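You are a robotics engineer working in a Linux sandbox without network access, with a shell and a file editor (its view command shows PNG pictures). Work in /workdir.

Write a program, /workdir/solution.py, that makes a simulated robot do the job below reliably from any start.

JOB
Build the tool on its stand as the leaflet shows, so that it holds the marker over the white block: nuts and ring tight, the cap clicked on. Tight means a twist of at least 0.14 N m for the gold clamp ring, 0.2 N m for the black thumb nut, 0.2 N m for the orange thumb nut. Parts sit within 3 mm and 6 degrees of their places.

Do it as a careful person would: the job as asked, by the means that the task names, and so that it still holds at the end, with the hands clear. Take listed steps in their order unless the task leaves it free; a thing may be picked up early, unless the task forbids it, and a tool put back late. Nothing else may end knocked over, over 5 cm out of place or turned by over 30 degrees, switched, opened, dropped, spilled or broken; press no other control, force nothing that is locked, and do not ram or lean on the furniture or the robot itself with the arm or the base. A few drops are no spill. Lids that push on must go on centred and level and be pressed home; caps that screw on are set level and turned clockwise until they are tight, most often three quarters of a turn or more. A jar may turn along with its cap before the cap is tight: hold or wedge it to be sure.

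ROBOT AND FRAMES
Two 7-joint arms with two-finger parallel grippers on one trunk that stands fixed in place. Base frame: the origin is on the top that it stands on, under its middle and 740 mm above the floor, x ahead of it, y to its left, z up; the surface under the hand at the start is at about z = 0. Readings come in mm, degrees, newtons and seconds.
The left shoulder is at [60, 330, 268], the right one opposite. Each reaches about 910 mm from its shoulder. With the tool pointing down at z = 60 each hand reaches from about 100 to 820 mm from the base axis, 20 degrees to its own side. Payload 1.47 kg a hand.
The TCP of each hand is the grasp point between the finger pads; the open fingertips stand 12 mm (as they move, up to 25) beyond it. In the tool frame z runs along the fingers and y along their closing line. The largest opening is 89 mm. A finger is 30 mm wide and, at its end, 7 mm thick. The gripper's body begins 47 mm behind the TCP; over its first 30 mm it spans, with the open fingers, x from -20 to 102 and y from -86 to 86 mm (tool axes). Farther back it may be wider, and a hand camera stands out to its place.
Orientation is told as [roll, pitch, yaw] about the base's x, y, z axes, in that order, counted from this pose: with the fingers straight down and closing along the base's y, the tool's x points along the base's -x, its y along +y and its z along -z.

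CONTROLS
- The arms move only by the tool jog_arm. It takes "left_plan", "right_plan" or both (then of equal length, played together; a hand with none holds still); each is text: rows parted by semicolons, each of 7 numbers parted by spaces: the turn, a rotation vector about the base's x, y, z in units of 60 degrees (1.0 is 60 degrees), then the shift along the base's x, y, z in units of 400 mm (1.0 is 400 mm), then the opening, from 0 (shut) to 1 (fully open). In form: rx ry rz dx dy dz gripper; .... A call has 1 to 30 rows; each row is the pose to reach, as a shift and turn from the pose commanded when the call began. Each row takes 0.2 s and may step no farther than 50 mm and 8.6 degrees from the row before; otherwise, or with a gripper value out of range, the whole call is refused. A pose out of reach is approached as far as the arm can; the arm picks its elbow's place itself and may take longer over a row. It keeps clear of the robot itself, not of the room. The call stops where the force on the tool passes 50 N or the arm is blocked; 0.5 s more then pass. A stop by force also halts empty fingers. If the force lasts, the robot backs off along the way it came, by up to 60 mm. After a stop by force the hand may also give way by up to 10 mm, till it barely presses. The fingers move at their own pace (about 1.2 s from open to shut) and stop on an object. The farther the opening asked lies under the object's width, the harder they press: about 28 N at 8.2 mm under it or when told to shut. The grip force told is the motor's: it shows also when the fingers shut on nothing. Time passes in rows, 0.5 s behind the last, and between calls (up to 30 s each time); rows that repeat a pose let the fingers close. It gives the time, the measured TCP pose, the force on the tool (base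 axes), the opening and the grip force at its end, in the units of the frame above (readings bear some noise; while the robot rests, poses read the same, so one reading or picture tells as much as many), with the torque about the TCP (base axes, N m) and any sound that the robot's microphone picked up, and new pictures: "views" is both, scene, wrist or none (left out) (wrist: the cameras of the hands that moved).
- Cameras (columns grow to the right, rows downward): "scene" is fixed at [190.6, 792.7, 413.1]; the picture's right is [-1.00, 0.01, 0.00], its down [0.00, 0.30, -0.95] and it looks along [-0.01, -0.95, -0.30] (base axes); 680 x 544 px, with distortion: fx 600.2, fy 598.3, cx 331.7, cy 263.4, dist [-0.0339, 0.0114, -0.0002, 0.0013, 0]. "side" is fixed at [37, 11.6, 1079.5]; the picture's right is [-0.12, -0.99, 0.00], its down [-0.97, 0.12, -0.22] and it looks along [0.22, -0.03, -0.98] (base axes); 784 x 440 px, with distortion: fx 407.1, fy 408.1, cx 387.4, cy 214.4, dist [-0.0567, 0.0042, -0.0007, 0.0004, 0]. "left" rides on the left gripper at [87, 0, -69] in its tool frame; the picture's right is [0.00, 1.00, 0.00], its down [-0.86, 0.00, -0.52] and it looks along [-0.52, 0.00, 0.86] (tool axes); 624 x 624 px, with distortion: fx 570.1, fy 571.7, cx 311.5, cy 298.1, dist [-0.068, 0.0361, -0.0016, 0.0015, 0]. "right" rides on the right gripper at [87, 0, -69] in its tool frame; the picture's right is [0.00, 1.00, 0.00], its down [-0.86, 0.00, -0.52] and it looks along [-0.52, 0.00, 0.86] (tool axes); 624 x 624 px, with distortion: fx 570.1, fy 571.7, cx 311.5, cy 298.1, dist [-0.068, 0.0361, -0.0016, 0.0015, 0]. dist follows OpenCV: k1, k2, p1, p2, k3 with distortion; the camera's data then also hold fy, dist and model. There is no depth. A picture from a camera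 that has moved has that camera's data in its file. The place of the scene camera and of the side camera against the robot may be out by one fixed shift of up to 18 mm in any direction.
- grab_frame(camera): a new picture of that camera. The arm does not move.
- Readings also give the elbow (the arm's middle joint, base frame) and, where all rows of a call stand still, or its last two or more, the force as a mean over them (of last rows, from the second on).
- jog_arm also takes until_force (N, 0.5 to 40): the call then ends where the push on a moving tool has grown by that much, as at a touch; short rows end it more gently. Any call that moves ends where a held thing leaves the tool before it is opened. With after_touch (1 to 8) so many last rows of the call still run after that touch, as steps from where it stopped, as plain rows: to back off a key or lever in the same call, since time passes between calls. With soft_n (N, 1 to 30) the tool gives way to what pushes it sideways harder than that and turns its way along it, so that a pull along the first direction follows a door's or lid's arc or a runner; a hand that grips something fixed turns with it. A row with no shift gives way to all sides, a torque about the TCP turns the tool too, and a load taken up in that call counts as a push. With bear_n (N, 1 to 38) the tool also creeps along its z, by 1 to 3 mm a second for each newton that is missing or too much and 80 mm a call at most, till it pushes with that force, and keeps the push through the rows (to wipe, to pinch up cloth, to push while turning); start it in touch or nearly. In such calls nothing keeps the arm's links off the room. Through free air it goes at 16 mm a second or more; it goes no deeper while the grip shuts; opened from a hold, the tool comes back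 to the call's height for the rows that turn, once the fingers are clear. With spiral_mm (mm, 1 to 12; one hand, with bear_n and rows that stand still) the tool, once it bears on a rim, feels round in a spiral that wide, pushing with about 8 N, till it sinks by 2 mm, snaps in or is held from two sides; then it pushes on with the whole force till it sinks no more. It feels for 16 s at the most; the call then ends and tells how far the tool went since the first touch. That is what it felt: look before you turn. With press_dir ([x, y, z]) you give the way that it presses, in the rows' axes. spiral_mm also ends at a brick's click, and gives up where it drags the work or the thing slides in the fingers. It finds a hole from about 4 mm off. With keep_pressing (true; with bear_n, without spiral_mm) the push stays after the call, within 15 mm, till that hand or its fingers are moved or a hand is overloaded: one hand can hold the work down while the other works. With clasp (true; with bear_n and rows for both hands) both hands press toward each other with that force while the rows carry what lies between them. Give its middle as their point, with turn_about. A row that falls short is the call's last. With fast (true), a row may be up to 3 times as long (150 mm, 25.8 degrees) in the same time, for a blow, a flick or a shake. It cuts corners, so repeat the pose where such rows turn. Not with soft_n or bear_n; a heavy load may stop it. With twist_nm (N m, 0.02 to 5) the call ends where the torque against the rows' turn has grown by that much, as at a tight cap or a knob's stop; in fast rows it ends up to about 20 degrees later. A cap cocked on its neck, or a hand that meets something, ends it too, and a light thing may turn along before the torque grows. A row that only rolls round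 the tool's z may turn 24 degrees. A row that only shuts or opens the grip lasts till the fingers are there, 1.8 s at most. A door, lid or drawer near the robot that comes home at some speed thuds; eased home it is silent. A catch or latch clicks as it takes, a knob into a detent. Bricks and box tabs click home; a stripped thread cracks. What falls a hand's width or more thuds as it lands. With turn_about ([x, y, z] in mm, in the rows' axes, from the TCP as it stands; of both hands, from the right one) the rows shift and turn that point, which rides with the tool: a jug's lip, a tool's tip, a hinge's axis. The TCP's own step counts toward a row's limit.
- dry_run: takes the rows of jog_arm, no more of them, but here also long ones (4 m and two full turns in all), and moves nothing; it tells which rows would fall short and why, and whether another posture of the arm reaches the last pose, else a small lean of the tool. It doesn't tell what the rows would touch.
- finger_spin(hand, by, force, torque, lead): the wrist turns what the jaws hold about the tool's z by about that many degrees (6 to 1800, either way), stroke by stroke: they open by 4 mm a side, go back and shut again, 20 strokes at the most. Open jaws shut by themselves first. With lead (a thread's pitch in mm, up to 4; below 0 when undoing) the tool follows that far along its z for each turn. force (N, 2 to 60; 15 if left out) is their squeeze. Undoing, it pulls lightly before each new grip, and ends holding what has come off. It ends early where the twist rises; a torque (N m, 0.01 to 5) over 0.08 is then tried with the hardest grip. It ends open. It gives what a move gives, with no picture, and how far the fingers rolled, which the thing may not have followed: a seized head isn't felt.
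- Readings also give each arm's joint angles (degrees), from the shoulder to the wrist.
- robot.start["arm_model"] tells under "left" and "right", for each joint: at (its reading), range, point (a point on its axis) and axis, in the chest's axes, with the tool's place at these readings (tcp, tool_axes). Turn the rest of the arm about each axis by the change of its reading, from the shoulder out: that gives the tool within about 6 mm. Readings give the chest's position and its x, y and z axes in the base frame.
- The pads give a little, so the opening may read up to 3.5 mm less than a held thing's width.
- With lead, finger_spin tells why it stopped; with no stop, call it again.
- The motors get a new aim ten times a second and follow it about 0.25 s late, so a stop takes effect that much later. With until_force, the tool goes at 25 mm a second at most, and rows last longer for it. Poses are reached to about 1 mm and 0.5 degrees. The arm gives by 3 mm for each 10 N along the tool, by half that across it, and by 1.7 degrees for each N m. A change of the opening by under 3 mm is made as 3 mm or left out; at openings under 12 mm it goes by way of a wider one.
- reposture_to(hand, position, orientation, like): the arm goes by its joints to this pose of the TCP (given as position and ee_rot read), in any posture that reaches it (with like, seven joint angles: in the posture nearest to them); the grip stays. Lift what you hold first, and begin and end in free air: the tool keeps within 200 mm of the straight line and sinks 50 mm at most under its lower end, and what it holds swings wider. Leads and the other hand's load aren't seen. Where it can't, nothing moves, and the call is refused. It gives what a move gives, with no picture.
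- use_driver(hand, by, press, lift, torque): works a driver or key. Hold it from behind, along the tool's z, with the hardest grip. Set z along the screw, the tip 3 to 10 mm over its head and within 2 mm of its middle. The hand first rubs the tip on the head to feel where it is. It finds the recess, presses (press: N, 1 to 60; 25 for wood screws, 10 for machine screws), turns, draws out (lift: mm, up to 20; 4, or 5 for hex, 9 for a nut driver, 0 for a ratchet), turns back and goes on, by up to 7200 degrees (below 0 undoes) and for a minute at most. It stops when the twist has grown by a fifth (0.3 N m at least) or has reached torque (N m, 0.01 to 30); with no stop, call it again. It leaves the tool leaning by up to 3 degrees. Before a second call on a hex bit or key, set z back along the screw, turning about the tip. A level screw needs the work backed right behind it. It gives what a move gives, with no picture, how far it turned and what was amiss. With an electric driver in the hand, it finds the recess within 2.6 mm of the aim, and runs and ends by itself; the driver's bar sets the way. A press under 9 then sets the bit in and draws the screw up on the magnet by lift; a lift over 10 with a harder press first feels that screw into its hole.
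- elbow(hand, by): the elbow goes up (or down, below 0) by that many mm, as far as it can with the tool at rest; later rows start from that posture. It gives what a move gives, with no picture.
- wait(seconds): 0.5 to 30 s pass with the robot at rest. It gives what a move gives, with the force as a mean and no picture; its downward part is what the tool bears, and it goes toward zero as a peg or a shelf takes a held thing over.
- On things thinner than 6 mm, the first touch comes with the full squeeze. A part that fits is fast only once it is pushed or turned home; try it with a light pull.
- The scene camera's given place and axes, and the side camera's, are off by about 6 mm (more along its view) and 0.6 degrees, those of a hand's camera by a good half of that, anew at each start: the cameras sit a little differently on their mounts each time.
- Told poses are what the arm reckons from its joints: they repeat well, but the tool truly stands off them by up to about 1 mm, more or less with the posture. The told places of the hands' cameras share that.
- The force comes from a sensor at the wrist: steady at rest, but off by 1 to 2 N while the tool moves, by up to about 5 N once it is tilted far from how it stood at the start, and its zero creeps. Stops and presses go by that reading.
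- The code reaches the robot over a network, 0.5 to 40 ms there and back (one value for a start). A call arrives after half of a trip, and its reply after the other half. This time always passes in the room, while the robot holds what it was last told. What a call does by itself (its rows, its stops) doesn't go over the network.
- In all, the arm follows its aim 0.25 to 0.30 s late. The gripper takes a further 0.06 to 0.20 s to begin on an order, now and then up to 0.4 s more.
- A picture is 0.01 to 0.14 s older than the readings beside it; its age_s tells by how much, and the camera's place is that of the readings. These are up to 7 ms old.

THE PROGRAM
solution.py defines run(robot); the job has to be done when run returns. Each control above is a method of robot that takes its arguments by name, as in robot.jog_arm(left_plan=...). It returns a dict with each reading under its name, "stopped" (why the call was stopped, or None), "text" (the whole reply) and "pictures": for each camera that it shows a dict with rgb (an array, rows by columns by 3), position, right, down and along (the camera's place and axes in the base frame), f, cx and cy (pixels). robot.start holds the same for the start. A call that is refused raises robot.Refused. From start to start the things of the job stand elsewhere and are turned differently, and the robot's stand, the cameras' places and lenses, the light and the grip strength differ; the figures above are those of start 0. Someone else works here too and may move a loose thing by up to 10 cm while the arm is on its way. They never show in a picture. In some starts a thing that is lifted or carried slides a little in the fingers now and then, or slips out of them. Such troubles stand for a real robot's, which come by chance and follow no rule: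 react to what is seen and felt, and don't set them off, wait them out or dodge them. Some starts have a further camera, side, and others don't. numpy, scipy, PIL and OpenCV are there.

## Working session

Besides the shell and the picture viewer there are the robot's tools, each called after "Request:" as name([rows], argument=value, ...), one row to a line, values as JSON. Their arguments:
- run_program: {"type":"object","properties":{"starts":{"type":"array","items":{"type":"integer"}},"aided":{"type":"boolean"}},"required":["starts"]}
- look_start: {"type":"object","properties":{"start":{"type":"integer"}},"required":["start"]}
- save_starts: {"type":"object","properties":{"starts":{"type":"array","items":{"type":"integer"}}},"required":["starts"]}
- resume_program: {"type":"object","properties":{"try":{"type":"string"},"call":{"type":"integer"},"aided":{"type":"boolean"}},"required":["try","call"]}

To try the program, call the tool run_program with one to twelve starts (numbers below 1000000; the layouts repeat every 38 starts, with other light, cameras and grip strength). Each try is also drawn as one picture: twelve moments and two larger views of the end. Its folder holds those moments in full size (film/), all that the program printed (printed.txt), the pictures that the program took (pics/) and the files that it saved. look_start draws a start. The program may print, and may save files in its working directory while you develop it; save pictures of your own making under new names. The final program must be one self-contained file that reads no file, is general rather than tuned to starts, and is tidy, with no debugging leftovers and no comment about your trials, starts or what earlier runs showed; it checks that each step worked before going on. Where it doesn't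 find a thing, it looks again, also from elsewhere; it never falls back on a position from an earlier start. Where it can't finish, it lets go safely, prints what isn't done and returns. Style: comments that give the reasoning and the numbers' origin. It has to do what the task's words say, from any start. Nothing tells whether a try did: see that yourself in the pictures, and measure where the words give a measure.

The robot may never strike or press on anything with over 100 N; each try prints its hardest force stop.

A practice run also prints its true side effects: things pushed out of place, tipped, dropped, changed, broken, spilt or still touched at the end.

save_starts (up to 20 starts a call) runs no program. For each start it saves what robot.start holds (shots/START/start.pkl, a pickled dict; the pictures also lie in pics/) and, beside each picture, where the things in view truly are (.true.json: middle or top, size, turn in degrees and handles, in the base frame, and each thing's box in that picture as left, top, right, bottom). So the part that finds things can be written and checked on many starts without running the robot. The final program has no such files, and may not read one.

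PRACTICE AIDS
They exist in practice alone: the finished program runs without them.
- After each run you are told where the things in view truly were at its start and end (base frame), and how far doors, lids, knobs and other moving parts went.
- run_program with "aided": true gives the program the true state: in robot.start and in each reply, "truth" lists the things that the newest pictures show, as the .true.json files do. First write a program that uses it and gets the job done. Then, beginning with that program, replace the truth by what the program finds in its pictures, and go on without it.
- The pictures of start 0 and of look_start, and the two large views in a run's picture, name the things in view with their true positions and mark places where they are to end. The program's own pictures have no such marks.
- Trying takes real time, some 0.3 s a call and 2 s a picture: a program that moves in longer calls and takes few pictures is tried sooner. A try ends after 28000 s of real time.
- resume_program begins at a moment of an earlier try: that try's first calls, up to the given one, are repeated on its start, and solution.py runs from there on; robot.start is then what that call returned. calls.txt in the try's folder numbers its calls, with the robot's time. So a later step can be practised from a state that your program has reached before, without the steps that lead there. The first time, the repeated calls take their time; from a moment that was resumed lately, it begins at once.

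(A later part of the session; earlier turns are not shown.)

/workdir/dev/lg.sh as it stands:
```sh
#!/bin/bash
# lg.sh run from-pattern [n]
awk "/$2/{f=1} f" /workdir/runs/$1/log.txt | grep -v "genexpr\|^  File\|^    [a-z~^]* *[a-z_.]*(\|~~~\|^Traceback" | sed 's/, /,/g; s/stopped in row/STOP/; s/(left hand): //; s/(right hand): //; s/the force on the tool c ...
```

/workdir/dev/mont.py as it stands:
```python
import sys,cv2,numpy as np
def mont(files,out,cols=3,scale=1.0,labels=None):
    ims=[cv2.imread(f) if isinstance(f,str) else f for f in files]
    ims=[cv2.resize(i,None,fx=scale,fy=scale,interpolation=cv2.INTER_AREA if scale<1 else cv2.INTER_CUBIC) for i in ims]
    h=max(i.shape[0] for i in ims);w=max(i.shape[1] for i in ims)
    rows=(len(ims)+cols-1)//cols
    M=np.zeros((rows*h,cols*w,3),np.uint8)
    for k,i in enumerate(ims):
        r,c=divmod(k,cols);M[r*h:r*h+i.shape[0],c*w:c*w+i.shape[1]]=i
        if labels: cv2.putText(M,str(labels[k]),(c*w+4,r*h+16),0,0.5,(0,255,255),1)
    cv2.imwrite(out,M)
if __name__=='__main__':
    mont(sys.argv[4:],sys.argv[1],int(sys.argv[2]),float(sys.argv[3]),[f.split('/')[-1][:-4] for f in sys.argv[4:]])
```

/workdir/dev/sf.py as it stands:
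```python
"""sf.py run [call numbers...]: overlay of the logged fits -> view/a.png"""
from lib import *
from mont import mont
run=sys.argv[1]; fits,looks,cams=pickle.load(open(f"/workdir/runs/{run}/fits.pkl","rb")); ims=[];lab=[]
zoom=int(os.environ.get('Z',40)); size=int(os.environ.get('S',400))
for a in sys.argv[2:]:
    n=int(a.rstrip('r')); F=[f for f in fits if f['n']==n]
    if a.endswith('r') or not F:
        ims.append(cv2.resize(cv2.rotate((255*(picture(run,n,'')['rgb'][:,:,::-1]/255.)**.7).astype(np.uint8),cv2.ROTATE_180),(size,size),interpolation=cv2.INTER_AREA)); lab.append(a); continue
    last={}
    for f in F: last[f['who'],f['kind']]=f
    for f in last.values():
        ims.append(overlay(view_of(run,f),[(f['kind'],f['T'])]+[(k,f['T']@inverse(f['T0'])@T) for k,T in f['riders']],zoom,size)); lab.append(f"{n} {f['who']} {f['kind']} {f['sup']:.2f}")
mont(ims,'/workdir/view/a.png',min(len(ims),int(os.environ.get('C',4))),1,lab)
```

```bash
cd /workdir; S=380 Z=30 python dev/sf.py 031_start14 924 932 940 948 964 1001; W=200 dev/lg.sh 031_start14 "> true_up carriage" 42
```

```text
 > true_up carriage ring
  #923 t1569/2151 rep r 1  [285.1,-61.3,263.9] [-0.1,-0.2,-92.0] F [-0.5,-0.6,-0.6] M [0.1,-0.11,0.0] w 35.5 0.2
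  #924 look right
    fit measure_work stand sup 0.69 d [ 0.2   0.02 -0.  ] [ 0.   -0.    0.03]
    fit measure_work carriage sup 0.56 d [-0.19 -0.04  0.  ] [-0.    0.   -0.21]
  #925 t1570/2153 jog r 3  [284.7,-62.1,193.1] [0.0,0.0,-92.0] F [-0.5,-0.4,-0.8] M [0.08,-0.12,-0.01] w 35.5 0.1
  #926 t1572/2154 jog r 7 {'until_force': 8} [284.6,-61.5,167.8] [0.0,0.0,-92.0] F [-0.7,-0.3,-0.5] M [0.06,-0.12,-0.01] w 35.5 0.0
  #927 t1574/2157 jog r 2  [284.7,-61.6,167.7] [0.0,0.0,-92.0] F [-0.6,-0.4,-0.5] M [0.05,-0.13,0.0] w 27.5 24.7
  #928 t1576/2161 jog r 6  [288.0,-61.5,167.5] [-0.4,-0.1,-91.5] F [-6.8,-2.0,2.0] M [0.08,0.04,0.24] w 27.5 25.1
  #929 t1577/2164 jog r 2  [287.9,-61.4,167.5] [-0.5,-0.1,-91.4] F [-0.7,-0.2,-0.8] M [0.05,-0.14,-0.01] w 35.5 0.0
  #930 t1579/2165 jog r 5  [290.4,-62.2,264.8] [0.1,0.1,-92.4] F [-0.7,-0.4,-0.5] M [0.09,-0.12,0.0] w 35.5 0.0
  #931 t1580/2167 rep r 1  [284.9,-62.0,263.5] [0.1,0.0,-92.4] F [-0.7,-0.3,-0.6] M [0.07,-0.14,-0.01] w 35.5 0.1
  #932 look right
    fit measure_work stand sup 0.56 d [-0.35 -0.17 -0.  ] [0.  0.  0.2]
    fit measure_work carriage sup 0.35 d [ 0.01  0.06 -0.  ] [ 0.   -0.    0.01]
  #933 t1581/2168 jog r 3  [284.5,-61.5,193.2] [0.0,0.0,-92.0] F [-0.8,-0.3,-0.2] M [0.07,-0.16,0.0] w 35.5 0.0
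  #934 t1583/2170 jog r 7 {'until_force': 8} [284.4,-61.6,167.7] [0.0,0.0,-92.1] F [-0.8,-0.2,-0.4] M [0.04,-0.15,0.0] w 35.5 0.0
  #935 t1585/2172 jog r 2  [284.5,-61.8,167.8] [0.0,-0.1,-92.1] F [-0.2,-0.9,-0.1] M [0.04,-0.17,-0.01] w 27.5 25.2
  #936 t1586/2176 jog r 6  [287.9,-61.4,168.1] [-0.5,-0.2,-91.6] F [-6.8,-2.1,2.1] M [0.08,0.06,0.24] w 27.5 25.0
  #937 t1588/2178 jog r 2  [287.7,-61.5,168.0] [-0.5,-0.1,-91.5] F [-0.6,-0.4,-0.8] M [0.07,-0.11,-0.01] w 35.5 0.0
  #938 t1590/2179 jog r 5  [290.3,-62.2,263.9] [0.0,0.0,-92.0] F [-0.7,-0.1,-0.7] M [0.04,-0.14,-0.01] w 35.5 0.1
  #939 t1591/2180 rep r 1  [284.6,-61.7,263.8] [0.0,0.0,-92.0] F [-0.7,0.0,-0.6] M [0.03,-0.14,0.0] w 35.5 0.1
  #940 look right
    fit measure_work stand sup 0.57 d [ 0.11  0.16 -0.  ] [0.   0.   0.01]
    fit measure_work carriage sup 0.24 d [ 0.1   0.09 -0.  ] [ 0.   -0.    0.05]
  #941 t1592/2182 jog r 3  [285.0,-61.4,192.8] [0.0,-0.1,-92.0] F [-0.8,-0.2,-1.0] M [0.05,-0.16,-0.01] w 35.5 0.0
  #942 t1594/2184 jog r 7 {'until_force': 8} [285.4,-61.6,168.1] [0.0,-0.1,-92.0] F [-0.8,0.0,-0.5] M [0.02,-0.15,0.0] w 35.5 0.0
  #943 t1596/2187 jog r 2  [285.4,-61.7,168.1] [0.0,-0.1,-92.0] F [-0.7,-0.5,-0.3] M [0.01,-0.16,0.0] w 27.2 25.8
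  #944 t1598/2191 jog r 6  [288.2,-61.1,168.0] [-0.5,-0.2,-91.5] F [-6.9,-2.4,2.3] M [0.09,0.05,0.25] w 27.2 24.8
  #945 t1599/2193 jog r 2  [288.0,-61.2,167.9] [-0.5,-0.2,-91.4] F [-0.8,-0.3,-0.7] M [0.06,-0.15,0.0] w 35.5 0.0
  #946 t1601/2194 jog r 5  [290.4,-61.8,264.1] [0.0,-0.1,-91.9] F [-0.8,-0.2,-0.8] M [0.05,-0.14,0.0] w 35.5 0.0
  #947 t1602/2196 rep r 1  [284.4,-61.4,263.7] [0.0,-0.1,-91.9] F [-0.6,-0.2,-0.7] M [0.06,-0.13,-0.01] w 35.5 0.0
  #948 look right
    fit measure_work stand sup 0.56 d [-0.16  0.11 -0.  ] [0.   0.   0.03]
    fit measure_work carriage sup 0.28 d [0.17 0.08 0.  ] [-0.    0.    0.05]
  #949 t1603/2198 jog r 3  [284.8,-61.5,193.3] [0.0,-0.2,-91.9] F [-1.0,-0.3,-0.8] M [0.06,-0.18,-0.01] w 35.5 0.0
  #950 t1605/2199 jog r 7 {'until_force': 8} [284.9,-61.0,167.6] [0.0,-0.2,-91.9] F [-0.7,-0.4,-0.7] M [0.08,-0.14,0.0] w 35.5 0.1
  #951 t1607/2202 jog r 2  [285.0,-61.0,167.7] [0.0,-0.2,-91.9] F [-0.6,-0.6,-0.4] M [0.07,-0.15,0.0] w 27.2 24.2
  #952 t1608/2206 jog r 6  [288.0,-61.6,167.6] [-0.5,-0.2,-91.3] F [-7.7,-1.1,1.6] M [0.11,0.07,0.29] w 27.2 24.9
  #953 t1610/2208 jog r 2  [287.8,-61.6,167.5] [-0.6,-0.2,-91.2] F [-0.7,-0.4,-0.9] M [0.08,-0.14,0.0] w 35.5 0.0
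  #954 t1612/2209 jog r 5  [290.5,-61.5,264.6] [-0.1,-0.1,-91.7] F [-0.6,0.0,-0.6] M [0.02,-0.11,-0.01] w 35.5 0.1
STEP 16 cap at call 954
```

View /workdir/view/a.png

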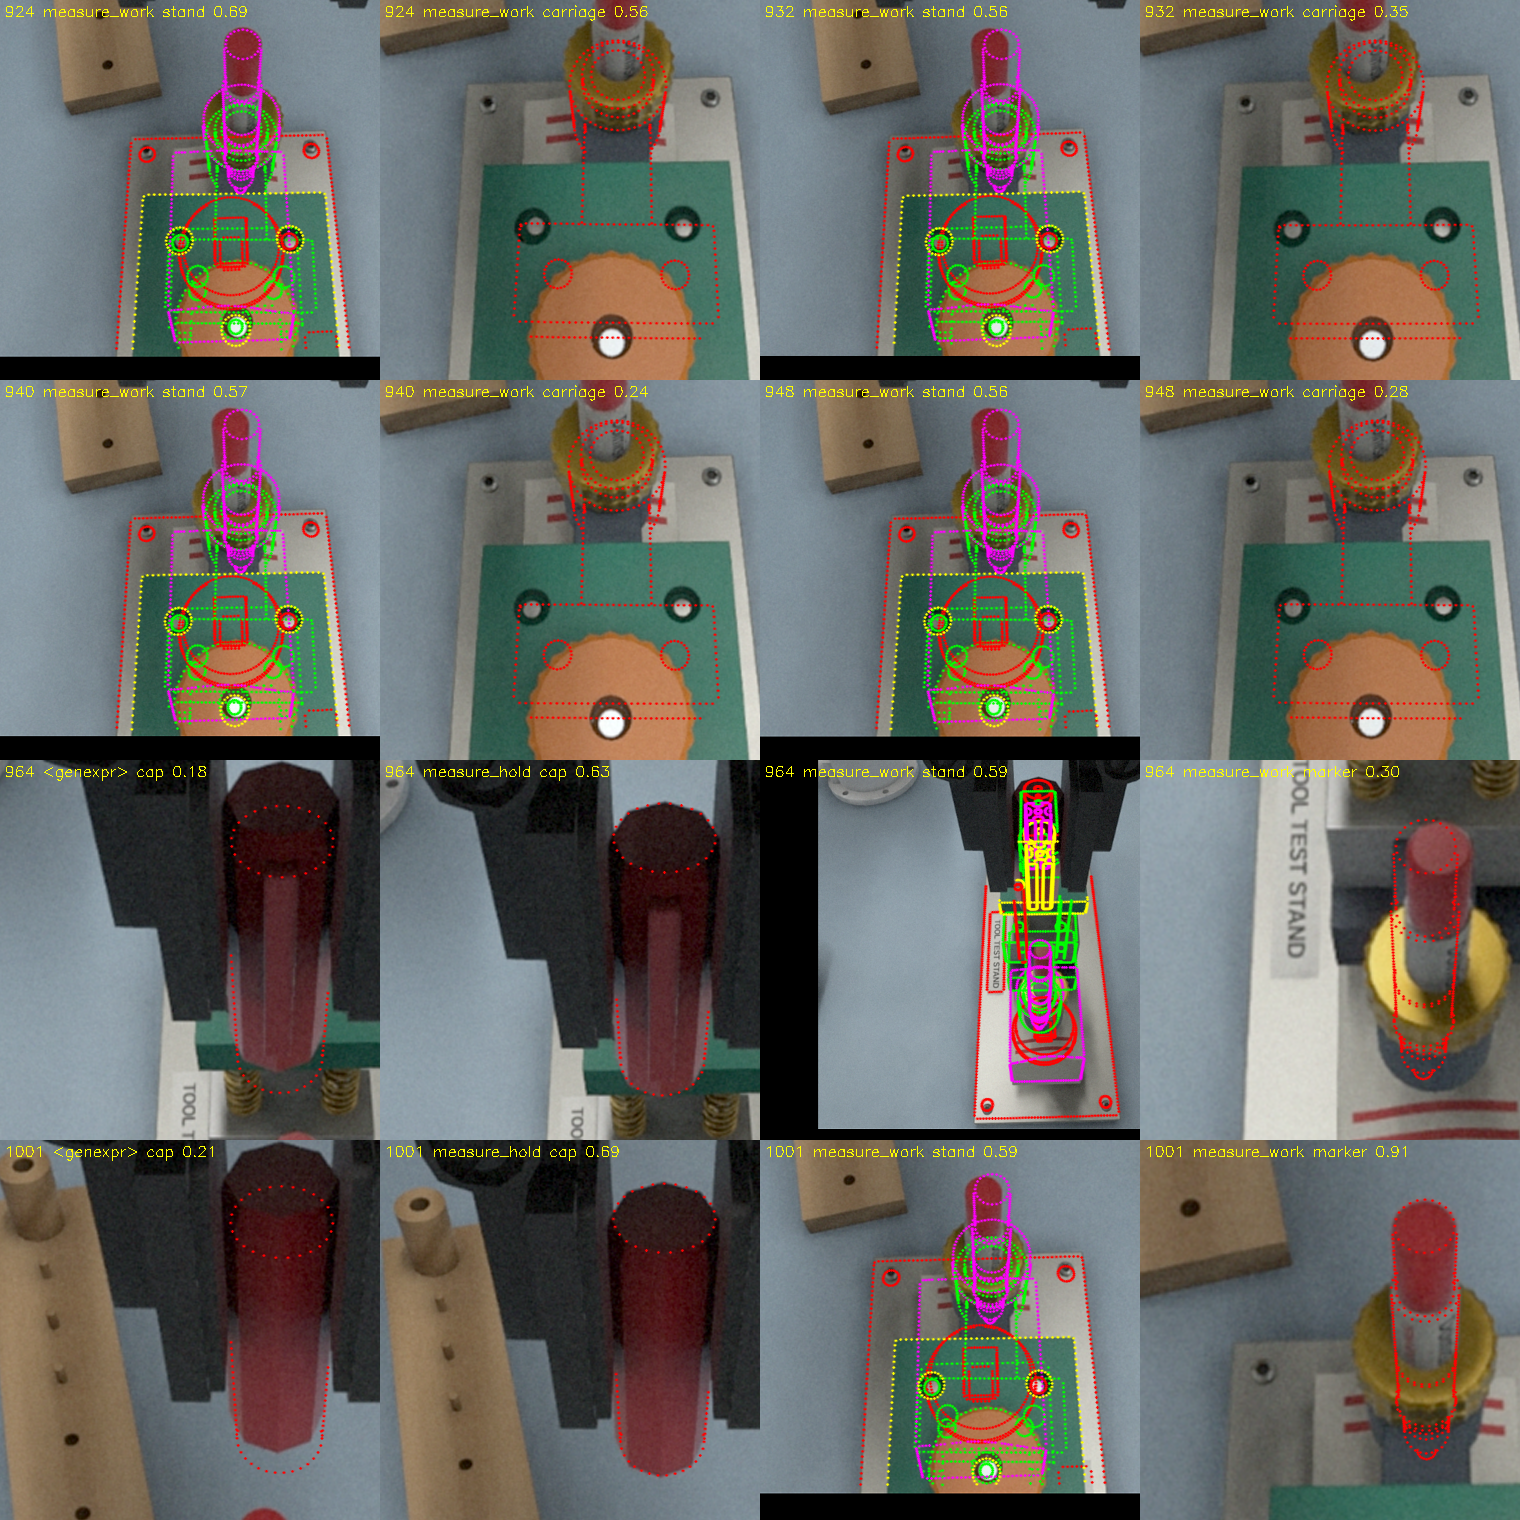

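```bash
cd /workdir; sed -n 200,215p src/c_vision.py; cat dev/lib.py dev/fake.py; grep -n "^stand" runs/031_start14/log.txt
```

```text
                more_A, more_b = sight.equations(at, centre + moved[:3], reach)
                A, b = A + more_A, b + more_b
            step = np.linalg.solve(A, b)
            group = [(member, twisted(at, step, centre + moved[:3])) for member, at in group]
            moved += step
    supports = [sight.support(at) for sight, (_, at) in zip(sights, group)]
    return group[0][1], float(np.average(supports, weights=[sight.weight.sum() + 1e-9 for sight in sights]))


def edge_field(image, blur):
    """Edge directions as complex numbers of twice their angle: length 1 on a clear edge, 0 on none."""
    image = cv2.GaussianBlur(np.sqrt(image + 8), (0, 0), 0.7)
    dx, dy = cv2.Sobel(image, cv2.CV_32F, 1, 0), cv2.Sobel(image, cv2.CV_32F, 0, 1)
    real, imaginary = (dx * dx - dy * dy).sum(2), 2 * (dx * dy).sum(2)
    power = np.hypot(real, imaginary)
    # Only the crest of an edge counts, so that a strong edge is no wider than a faint one.
"""loads the src parts as one module namespace"""
import glob,sys,types,pickle,os,json
m=types.ModuleType('sol')
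for f in sorted(glob.glob('/workdir/src/[a-y]_*.py')): exec(compile(open(f).read(),f,'exec'),m.__dict__)
globals().update({k:v for k,v in m.__dict__.items() if not k.startswith('__')})
class FakeHand:
    def __init__(s,e=np.zeros(6)):
        s.at=None; s.mount=np.eye(4); s.mount[:3,3]=e[:3]; s.mount[:3,:3]=Rotation.from_rotvec(e[3:],degrees=True).as_matrix()
    def reading(s,name): return s.at
def told_view(p,h,opening=88.8,at=None):
    class H:
        side=getattr(h,'side','')
        def reading(s,n): return np.array(p['position'])-np.c_[p['right'],p['down'],p['along']]@CAMERA[:3,:3].T@CAMERA[:3,3] if at is None else at
    v=View(p,H(),opening); v.hand=h; return v
def look_of(run,n):
    side,mount,opening,*at=pickle.load(open(f'/workdir/runs/{run}/fits.pkl','rb'))[2][n]
    h=FakeHand(); h.mount=mount; h.side=side; return told_view(picture(run,n,side),h,opening,*at)
def overlay(view,items,zoom=None,size=620,gamma=.7,rot=True):
    im=(255*(view.rgb[:,:,::-1]/255.)**gamma).astype(np.uint8); P=[]
    for it in items:
        sh,T=it[:2]; sh=SHAPES[sh] if isinstance(sh,str) else sh
        s=Sight(view,sh,T); P.append(view.project(carry(T,s.points))[0])
    A=np.concatenate(P) if P else np.zeros((0,2))
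    if zoom and len(A): lo=A.min(0)-zoom; hi=A.max(0)+zoom
    else: lo=np.zeros(2); hi=view.size
    z=size/max(hi-lo); im=cv2.warpAffine(im,np.array([[z,0,-z*lo[0]],[0,z,-z*lo[1]]]),(size,size),flags=cv2.INTER_CUBIC)
    for k,p in enumerate(P):
        for u in (p-lo)*z: cv2.circle(im,(int(u[0]*16),int(u[1]*16)),12,[(0,0,255),(0,255,0),(255,0,255),(0,255,255)][k%4],-1,cv2.LINE_AA,4)
    return cv2.rotate(im,cv2.ROTATE_180) if rot else im
NAMES={'block mount':'mount','white sample block':'block','profile post':'post','tool body':'body','marker carriage':'carriage','green spring plate':'plate','black thumb nut':'black nut','orange thumb nut':'orange nut','gold clamp ring':'ring','guide rod':'rod','coil spring':'spring','tracing marker':'marker','red pen cap':'cap'}
def truth(i):
    T={}
    for c in ['side','scene','left','right']:
        for t in json.load(open(f'/workdir/shots/{i%38}/pics/000_{c}.true.json'))['things']:
            T[(t['name'],tuple(t['centre']))]=(NAMES[t['name']],np.array(t['centre']),t['yaw'])
    return list(T.values())
def picture(run,n,side):
    looks=pickle.load(open(f'/workdir/runs/{run}/fits.pkl','rb'))[1]
    f=sorted(glob.glob(f'/workdir/runs/{run}/pics/*.json'),key=lambda f:int(os.path.basename(f).split('_')[0]))[looks.index(n)-len(looks)][:-5]
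    p=json.load(open(f+'.json')); p['rgb']=cv2.imread(f+'.png')[:,:,::-1].copy(); return p
def view_of(run,f):
    v=look_of(run,f['n']); v.hand.mount=f['mount']; return v
"""a kinematic stand-in for the robot, for planning checks"""
import sys,io; sys.path.insert(0,'/workdir/dev')
from lib import *
class Refused(Exception): pass
class Fake:
    Refused=Refused
    def __init__(s,i):
        s.start=pickle.load(open(f'/workdir/shots/{i%38}/start.pkl','rb')); s.r=dict(s.start)
        s.arm={h:Arm(s.start['arm_model'][h],pose(*s.start['chest position'])) for h in('left','right')}; s.n=0
    def setq(s,h,q,T):
        s.r=dict(s.r); s.r[h+'_joint angles']=list(q); s.r[h+'_position']=list(T[:3,3]); s.r[h+'_ee_rot']=list(Rotation.from_matrix((T@DOWN)[:3,:3]).as_euler('xyz',degrees=True)); s.r['stopped']=None; s.n+=1
        return s.r
    def reposture_to(s,hand,position,orientation,like): return s.setq(hand,like,pose(*position,*orientation[::-1])@DOWN)
    def jog_arm(s,**k):
        h='left' if 'left_plan' in k else 'right'; row=np.array(k[h+'_plan'].split(';')[-1].split(),float)
        T=pose(*s.r[h+'_position'],*s.r[h+'_ee_rot'][::-1])@DOWN; T=twisted(T,np.r_[row[3:6]*400,np.radians(row[:3]*60)],T[:3,3])
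        Q=s.arm[h].postures(T); q=Q[norm(Q-s.r[h+'_joint angles']).argmin()]; s.setq(h,q,T); s.r[h+'_grip_width']=row[6]*88.8; return s.r
    def dry_run(s,**k): return {'stopped':None}
    def grab_frame(s,camera): return {'pictures':s.start['pictures']}
def load_state(run,name):
    st=pickle.load(open(f'/workdir/runs/{run}/state_{name}.pkl','rb')); r=Fake(int(run.split('start')[1]))
    class Loader(pickle.Unpickler):
        def persistent_load(self,p): return m.__dict__[p[1]] if p[0]=='c' else SHAPES[p[1]] if p[0]=='s' else r
    cell,saved=Loader(io.BytesIO(st['blob'])).load(); r.r.update(cell.readings)
    for h in cell.hands: r.arm[h.side]=h.arm
    steps=leaflet(cell.stand)
    for s,d in zip(steps,saved): s.__dict__.update(d)
    return cell,steps
def P(T): return None if T is None else '[%.1f %.1f %.1f y%.1f t%.1f]' % (*T[:3, 3], yaw_of(T), tilt_of(T))
np.set_printoptions(precision=2,suppress=True,linewidth=200)
40:stand [290.1 35.0 -0.0 y-89.9 t0.0] 
```

```bash
cd /workdir; for r in 031_start14 031_start11; do echo == $r; W=170 dev/lg.sh $r "STEP 4" 2000 | grep "measure_work\|STEP\|true_up\|tighten" | awk '{printf "%s\n", $0}' | sed 's/    fit measure_work//' | grep -v " stand " | cut -c1-90; done; W=190 dev/lg.sh 031_start14 "> true_up body" 24
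```

```text
== 031_start14
STEP 4 body at call 136
STEP 5 black nut at call 171
 > tighten black nut
STEP 6 black nut at call 309
 > tighten black nut
 > true_up body body
 body sup 0.76 d [-0.37  0.07 -0.  ] [-0.01  0.02 -0.97]
 body sup 0.76 d [-0.06  0.03 -0.  ] [-0.01  0.03  0.05]
 body sup 0.75 d [-0.02  0.05 -0.  ] [-0.01  0.02  0.08]
 body sup 0.77 d [0.05 0.01 0.  ] [-0.    0.02  0.06]
STEP 7 rod at call 575
 body sup 0.78 d [-0.06 -0.03 -0.  ] [0.03 0.04 0.2 ]
 body sup 0.82 d [-0.09  0.03 -0.  ] [-0.01 -0.05 -0.01]
STEP 8 rod at call 596
 body sup 0.89 d [-0.27 -0.1  -0.  ] [-0.   -0.01 -0.29]
 body sup 0.80 d [-0.09 -0.   -0.  ] [ 0.05 -0.    0.  ]
STEP 9 carriage at call 640
 body sup 0.76 d [ 0.08 -0.04 -0.  ] [ 0.    0.04 -0.01]
 body sup 0.70 d [-0.19 -0.36 -0.  ] [-0.01  0.01  0.34]
STEP 10 spring at call 657
 body sup 0.77 d [ 0.07 -0.33  0.  ] [-0.   -0.01 -0.18]
 body sup 0.79 d [ 0.19 -0.29  0.  ] [ 0.01 -0.   -0.24]
STEP 11 spring at call 671
 body sup 0.81 d [ 0.05 -0.43 -0.  ] [ 0.01 -0.03  0.06]
 body sup 0.84 d [ 0.04 -0.43 -0.  ] [ 0.   -0.03  0.08]
STEP 12 plate at call 685
 body sup 0.73 d [ 0.28 -0.3   0.  ] [-0.01  0.01 -0.04]
 body sup 0.80 d [-0.48 -0.1  -0.  ] [-0.01 -0.    0.16]
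STEP 13 orange nut at call 729
 body sup 0.73 d [ 0.04 -0.15 -0.  ] [0.   0.   0.06]
 > tighten orange nut
 body sup 0.84 d [ 0.15 -0.4  -0.  ] [-0.01 -0.01  0.05]
 body sup 0.73 d [-0.08 -0.05 -0.  ] [ 0.01  0.   -0.06]
STEP 14 marker at call 820
 carriage sup 0.90 d [-0.2   0.24 -0.  ] [ 0.   -0.   -0.19]
 carriage sup 0.73 d [-0.59  0.43 -0.  ] [ 0.   -0.   -0.22]
STEP 15 ring at call 848
 carriage sup 0.89 d [-0.04 -0.16 -0.  ] [ 0.   -0.   -0.07]
 > tighten ring
 carriage sup 0.62 d [-0.73 -0.16  0.  ] [-0.  -0.  -0.2]
 carriage sup 0.60 d [-0.71  0.09  0.  ] [ 0.    0.   -0.44]
 > true_up carriage ring
 carriage sup 0.56 d [-0.19 -0.04  0.  ] [-0.    0.   -0.21]
 carriage sup 0.35 d [ 0.01  0.06 -0.  ] [ 0.   -0.    0.01]
 carriage sup 0.24 d [ 0.1   0.09 -0.  ] [ 0.   -0.    0.05]
 carriage sup 0.28 d [0.17 0.08 0.  ] [-0.    0.    0.05]
STEP 16 cap at call 954
 marker sup 0.30 d [ 0.17 -0.42 -0.  ] [ 0. -0. -0.]
 marker sup 0.91 d [ 2.28  0.33 -0.  ] [-0.    0.02  0.  ]
 marker sup 1.00 d [ 0.    0.07 -0.  ] [-0. -0. -0.]
== 031_start11
STEP 4 body at call 150
STEP 5 black nut at call 181
 > tighten black nut
STEP 6 black nut at call 253
 > tighten black nut
 > true_up body body
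 body sup 0.79 d [0.  0.5 0. ] [-0.02 -0.   -0.61]
 body sup 0.76 d [ 0.07  0.05 -0.  ] [-0.02  0.01  0.01]
 body sup 0.76 d [ 0.05  0.01 -0.  ] [-0.01  0.01  0.04]
 body sup 0.79 d [0.16 0.02 0.  ] [-0.01  0.01  0.06]
STEP 7 rod at call 438
 body sup 0.76 d [-0.11 -0.04  0.  ] [0.01 0.04 0.19]
 body sup 0.88 d [-0.11  0.04 -0.  ] [-0.01 -0.01 -0.14]
STEP 8 rod at call 459
 body sup 0.82 d [0.17 0.11 0.  ] [-0.    0.02 -0.28]
 body sup 0.87 d [-0.22  0.02 -0.  ] [ 0.03 -0.    0.24]
STEP 9 carriage at call 480
 body sup 0.76 d [-0.11 -0.02 -0.  ] [-0.01  0.04  0.09]
 body sup 0.71 d [-0.08 -0.39 -0.  ] [-0.01  0.01 -0.02]
STEP 10 spring at call 504
 body sup 0.81 d [ 0.01 -0.29  0.  ] [-0.02 -0.02 -0.02]
 body sup 0.79 d [ 0.02 -0.37  0.  ] [-0.01 -0.02 -0.11]
STEP 11 spring at call 518
 body sup 0.85 d [ 0.03 -0.49 -0.  ] [-0.01 -0.02 -0.02]
 body sup 0.86 d [-0.   -0.45 -0.  ] [-0.   -0.01  0.03]
STEP 12 plate at call 532
 body sup 0.93 d [-0.03 -0.11 -0.  ] [ 0.06 -0.03  0.01]
 body sup 0.89 d [-0.04 -0.09 -0.  ] [ 0.   -0.02 -0.  ]
STEP 13 orange nut at call 549
 body sup 0.84 d [-0.   -0.28 -0.  ] [-0.02 -0.    0.07]
 > tighten orange nut
 body sup 0.87 d [ 0.02 -0.13 -0.  ] [-0.01 -0.   -0.22]
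 body sup 0.93 d [-0.04 -0.34 -0.  ] [-0.01 -0.   -0.13]
STEP 14 marker at call 618
 carriage sup 0.84 d [ 0.49  0.16 -0.  ] [-0.   -0.01  0.28]
 carriage sup 0.91 d [-0.1   0.15 -0.  ] [-0.    0.   -0.12]
STEP 15 ring at call 646
 carriage sup 0.89 d [ 0.07  0.11 -0.  ] [ 0.    0.   -0.16]
 > tighten ring
 carriage sup 0.42 d [-0.4 -0.  -0. ] [-0.    0.   -0.15]
 carriage sup 0.76 d [-0.55 -0.15  0.  ] [-0.    0.   -0.33]
 > true_up carriage ring
 carriage sup 0.60 d [-0.01 -0.16 -0.  ] [-0.   -0.    0.04]
 carriage sup 0.62 d [ 0.23 -0.14  0.  ] [-0.  0.  0.]
 carriage sup 0.75 d [ 0.38 -0.14  0.  ] [-0.   -0.    0.17]
 carriage sup 0.70 d [ 0.46 -0.04  0.  ] [-0.   0.   0.1]
STEP 16 cap at call 756
 marker sup 0.87 d [ 1.63 -0.33  0.  ] [ 0.    0.01 -0.  ]
 marker sup 1.00 d [ 0.    0.08 -0.  ] [-0. -0.  0.]
 > true_up body body
  #543 t894/1076 jog r 2  [289.4,95.2,198.7] [0.1,0.1,-96.7] F [-0.3,0.0,-0.4] M [0.01,-0.06,0.0] w 33.7 0.1
  #544 t895/1077 rep r 1  [288.9,7.5,240.8] [0.0,-0.1,-90.3] F [-0.1,0.0,-0.5] M [0.0,-0.04,0.0] w 33.7 0.1
  #545 look right
    fit measure_work stand sup 0.62 d [-0.31  0.26 -0.  ] [ 0.   -0.01  0.45]
    fit measure_work body sup 0.76 d [-0.37  0.07 -0.  ] [-0.01  0.02 -0.97]
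  #546 t896/1079 jog r 2  [287.5,8.0,205.7] [0.1,0.0,-90.8] F [-0.3,-0.2,-0.8] M [0.02,-0.05,-0.01] w 33.7 0.1
  #547 t898/1080 jog r 7 {'until_force': 8} [287.3,8.3,180.7] [0.1,0.1,-90.7] F [-0.2,0.2,-0.9] M [-0.02,-0.05,0.0] w 33.7 0.1
  #548 t900/1082 jog r 2  [288.1,8.3,180.9] [0.2,0.1,-90.8] F [2.5,0.2,-0.6] M [0.05,-0.06,-0.04] w 24.0 25.1
  #549 t902/1085 jog r 5  [288.6,8.1,180.7] [-0.1,0.0,-90.7] F [-8.2,-3.6,2.3] M [0.07,-0.02,-0.12] w 24.0 24.5
  #550 t903/1087 jog r 2  [288.4,8.1,180.6] [0.0,0.0,-90.7] F [-0.2,-0.1,-0.8] M [0.02,-0.05,0.0] w 32.5 0.0
  #551 t904/1088 jog r 4  [291.9,8.0,241.5] [0.0,0.1,-90.7] F [-0.2,-0.2,-0.8] M [0.05,-0.05,0.0] w 32.5 0.1
  #552 t905/1089 rep r 1  [288.4,8.8,241.5] [0.0,0.0,-90.0] F [-0.2,0.3,-0.8] M [-0.04,-0.05,0.0] w 32.5 0.1
  #553 look right
    fit measure_work stand sup 0.83 d [ 0.21  0.12 -0.  ] [-0.   -0.   -0.04]
    fit measure_work body sup 0.76 d [-0.06  0.03 -0.  ] [-0.01  0.03  0.05]
  #554 t906/1090 jog r 2  [287.8,8.3,205.8] [-0.2,-0.2,-90.8] F [-0.2,0.2,-0.5] M [-0.02,-0.05,0.01] w 32.5 0.1
  #555 t908/1092 jog r 7 {'until_force': 8} [288.1,8.5,181.2] [-0.2,-0.2,-90.8] F [0.1,0.0,-0.5] M [0.02,-0.01,0.0] w 32.5 0.0
  #556 t910/1094 jog r 2  [288.6,8.3,181.1] [-0.1,-0.2,-90.8] F [2.2,-0.6,-0.7] M [0.03,-0.06,-0.01] w 24.0 25.3
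  #557 t911/1097 jog r 5  [288.9,8.3,181.4] [-0.4,-0.3,-90.8] F [-8.3,-4.3,2.3] M [0.09,-0.04,-0.07] w 24.0 24.8
  #558 t913/1099 jog r 2  [288.7,8.3,181.4] [-0.2,-0.3,-90.7] F [0.3,-0.3,-0.6] M [0.05,0.02,0.0] w 32.5 0.0
  #559 t914/1099 jog r 4  [292.4,8.3,240.8] [-0.1,-0.1,-90.7] F [-0.4,-0.2,-0.8] M [0.03,-0.08,0.0] w 32.5 0.1
  #560 t915/1100 rep r 1  [288.9,8.8,240.7] [-0.1,-0.1,-90.0] F [-0.2,0.0,-0.4] M [0.02,-0.06,0.01] w 32.5 0.0
  #561 look right
```

```bash
cd /workdir; for f in $(grep -l "true_up body" runs/*/log.txt); do r=$(basename $(dirname $f)); echo == $r; awk '/true_up body/{f=1} /STEP 7/{f=0} f' $f | grep "measure_work body\|w 2[34]\.[0-9] 2" | sed 's/, /,/g' | cut -c1-130; done; cat /tmp/mc_n0.txt /tmp/mc_n1.txt | wc -l
```

```text
== 025_start10
    fit measure_work body sup 0.82 d [-0.38  0.1  -0.  ] [-0.03  0.04 -0.63]
  #426 t786/871 jog r 2  [288.2,-291.3,181.3] [-0.3,0.1,89.3] F [2.3,0.5,-0.4] M [-0.11,-0.11,0.0] w 24.0 28.0
  #427 t787/873 jog r 5  [289.0,-291.4,181.4] [0.1,0.1,89.4] F [-8.2,-2.3,3.2] M [-0.05,-0.12,0.07] w 24.0 28.4
    fit measure_work body sup 0.78 d [ 0.19 -0.02 -0.  ] [-0.01 -0.   -0.06]
  #434 t796/880 jog r 2  [288.7,-291.0,180.9] [0.0,0.1,89.4] F [2.3,0.7,-0.5] M [-0.15,-0.09,-0.03] w 24.0 28.0
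  #435 t797/882 jog r 5  [289.7,-291.1,180.9] [0.3,0.1,89.6] F [-7.3,1.5,2.3] M [-0.15,-0.06,0.11] w 24.0 27.9
    fit measure_work body sup 0.83 d [ 0.1  -0.08 -0.  ] [-0.01 -0.01  0.14]
  #442 t806/890 jog r 2  [289.2,-291.1,181.2] [0.0,0.2,89.3] F [2.3,0.7,-0.6] M [-0.14,-0.09,-0.01] w 24.0 27.6
  #443 t807/892 jog r 4  [289.9,-291.1,181.3] [0.4,0.1,89.5] F [-9.7,-0.3,3.7] M [-0.06,-0.08,0.1] w 24.0 28.0
    fit measure_work body sup 0.80 d [ 0.18  0.06 -0.  ] [-0.   -0.02  0.  ]
  #450 t815/899 jog r 2  [289.3,-291.3,181.1] [-0.1,0.1,89.5] F [1.9,0.9,-0.8] M [-0.15,-0.09,-0.02] w 24.0 28.3
  #451 t817/901 jog r 4  [289.7,-291.2,181.1] [0.1,0.1,89.6] F [-6.1,1.5,2.3] M [-0.1,-0.05,0.0] w 24.0 27.2
== 027_start1
    fit measure_work body sup 0.81 d [0.04 0.01 0.  ] [-0.   -0.01 -0.16]
== 027_start10
    fit measure_work body sup 0.83 d [ 0.22  0.34 -0.  ] [ 0.04  0.02 -0.4 ]
== 027_start3
    fit measure_work body sup 0.71 d [ 0.03 -0.02 -0.  ] [-0.    0.01 -0.19]
== 031_start11
    fit measure_work body sup 0.79 d [0.  0.5 0. ] [-0.02 -0.   -0.61]
  #416 t799/954 jog r 2  [289.0,-42.3,181.4] [0.0,0.2,89.4] F [-0.4,-0.2,0.0] M [-0.05,0.01,0.01] w 23.9 27.8
  #417 t800/956 jog r 4  [289.5,-42.3,181.4] [0.2,0.2,89.5] F [-7.6,-3.4,2.8] M [0.07,0.02,-0.01] w 23.9 27.5
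    fit measure_work body sup 0.76 d [ 0.07  0.05 -0.  ] [-0.02  0.01  0.01]
  #424 t809/966 jog r 2  [289.2,-42.5,180.8] [0.1,0.2,89.5] F [0.4,-0.1,0.2] M [-0.01,-0.05,0.01] w 23.9 27.9
  #425 t810/968 jog r 4  [289.6,-42.5,180.8] [0.2,0.3,89.5] F [-7.4,-3.3,2.7] M [0.09,-0.03,-0.05] w 23.9 27.4
    fit measure_work body sup 0.76 d [ 0.05  0.01 -0.  ] [-0.01  0.01  0.04]
  #432 t819/978 jog r 2  [289.2,-42.1,180.3] [-0.1,0.0,89.5] F [-0.2,0.0,0.0] M [0.0,-0.03,-0.01] w 23.9 27.4
  #433 t820/980 jog r 4  [289.8,-42.1,180.3] [0.1,0.0,89.6] F [-8.5,-0.5,2.4] M [0.01,0.0,-0.02] w 23.9 28.5
    fit measure_work body sup 0.79 d [0.16 0.02 0.  ] [-0.01  0.01  0.06]
== 031_start13
    fit measure_work body sup 0.77 d [-0.92  0.03  0.  ] [-0.02  0.   -0.83]
  #397 t696/830 jog l 2  [288.3,208.9,180.7] [0.0,-0.2,-90.9] F [-1.1,0.6,0.4] M [-0.09,0.08,0.02] w 24.0 27.8
  #398 t697/834 jog l 5  [289.7,208.4,180.5] [-0.3,-0.2,-90.6] F [-10.3,-1.1,1.7] M [-0.15,0.09,0.24] w 24.0 28.2
    fit measure_work body sup 0.84 d [0.02 0.08 0.  ] [-0.02  0.01  0.43]
  #405 t706/846 jog l 2  [288.9,208.0,180.9] [0.2,0.0,-90.3] F [-0.5,0.5,0.1] M [-0.1,0.04,-0.01] w 24.0 28.3
  #406 t708/849 jog l 5  [290.2,208.2,180.8] [-0.2,0.0,-90.2] F [-12.2,-0.4,4.2] M [-0.14,0.1,0.14] w 24.0 28.0
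    fit measure_work body sup 0.83 d [0.28 0.11 0.  ] [-0.02  0.01 -0.03]
  #413 t716/861 jog l 2  [289.3,208.7,180.5] [0.0,0.0,-90.5] F [-0.3,0.5,0.4] M [-0.12,0.03,-0.01] w 24.0 28.1
  #414 t718/864 jog l 4  [290.2,208.8,180.6] [-0.3,0.0,-90.4] F [-12.5,-0.2,4.4] M [-0.18,0.05,0.12] w 24.0 28.3
    fit measure_work body sup 0.83 d [ 0.06  0.03 -0.  ] [-0.01  0.01  0.02]
  #421 t726/875 jog l 2  [289.4,209.4,181.0] [-0.1,0.0,-90.4] F [-0.2,1.0,0.2] M [-0.13,0.04,-0.01] w 24.0 28.1
  #422 t728/878 jog l 4  [290.0,209.4,180.9] [-0.3,0.0,-90.4] F [-10.1,1.0,3.7] M [-0.18,0.06,0.09] w 24.0 28.0
== 031_start14
    fit measure_work body sup 0.76 d [-0.37  0.07 -0.  ] [-0.01  0.02 -0.97]
  #548 t900/1082 jog r 2  [288.1,8.3,180.9] [0.2,0.1,-90.8] F [2.5,0.2,-0.6] M [0.05,-0.06,-0.04] w 24.0 25.1
  #549 t902/1085 jog r 5  [288.6,8.1,180.7] [-0.1,0.0,-90.7] F [-8.2,-3.6,2.3] M [0.07,-0.02,-0.12] w 24.0 24.5
    fit measure_work body sup 0.76 d [-0.06  0.03 -0.  ] [-0.01  0.03  0.05]
  #556 t910/1094 jog r 2  [288.6,8.3,181.1] [-0.1,-0.2,-90.8] F [2.2,-0.6,-0.7] M [0.03,-0.06,-0.01] w 24.0 25.3
  #557 t911/1097 jog r 5  [288.9,8.3,181.4] [-0.4,-0.3,-90.8] F [-8.3,-4.3,2.3] M [0.09,-0.04,-0.07] w 24.0 24.8
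    fit measure_work body sup 0.75 d [-0.02  0.05 -0.  ] [-0.01  0.02  0.08]
  #564 t920/1105 jog r 2  [288.6,8.4,181.3] [0.0,0.1,-90.8] F [1.6,-0.6,-0.8] M [-0.04,-0.09,0.01] w 24.0 24.9
  #565 t921/1108 jog r 5  [289.1,8.4,181.3] [-0.2,0.1,-90.7] F [-8.3,-1.7,1.4] M [0.06,-0.02,-0.07] w 24.0 24.4
    fit measure_work body sup 0.77 d [0.05 0.01 0.  ] [-0.    0.02  0.06]
  #572 t930/1117 jog r 2  [288.9,8.2,180.8] [0.0,0.1,-90.6] F [1.5,-0.4,-0.7] M [-0.02,-0.05,-0.04] w 24.0 24.9
  #573 t931/1119 jog r 5  [289.4,8.2,180.8] [-0.3,0.0,-90.5] F [-8.6,-3.4,2.3] M [0.08,-0.03,-0.1] w 24.0 25.1
10
```

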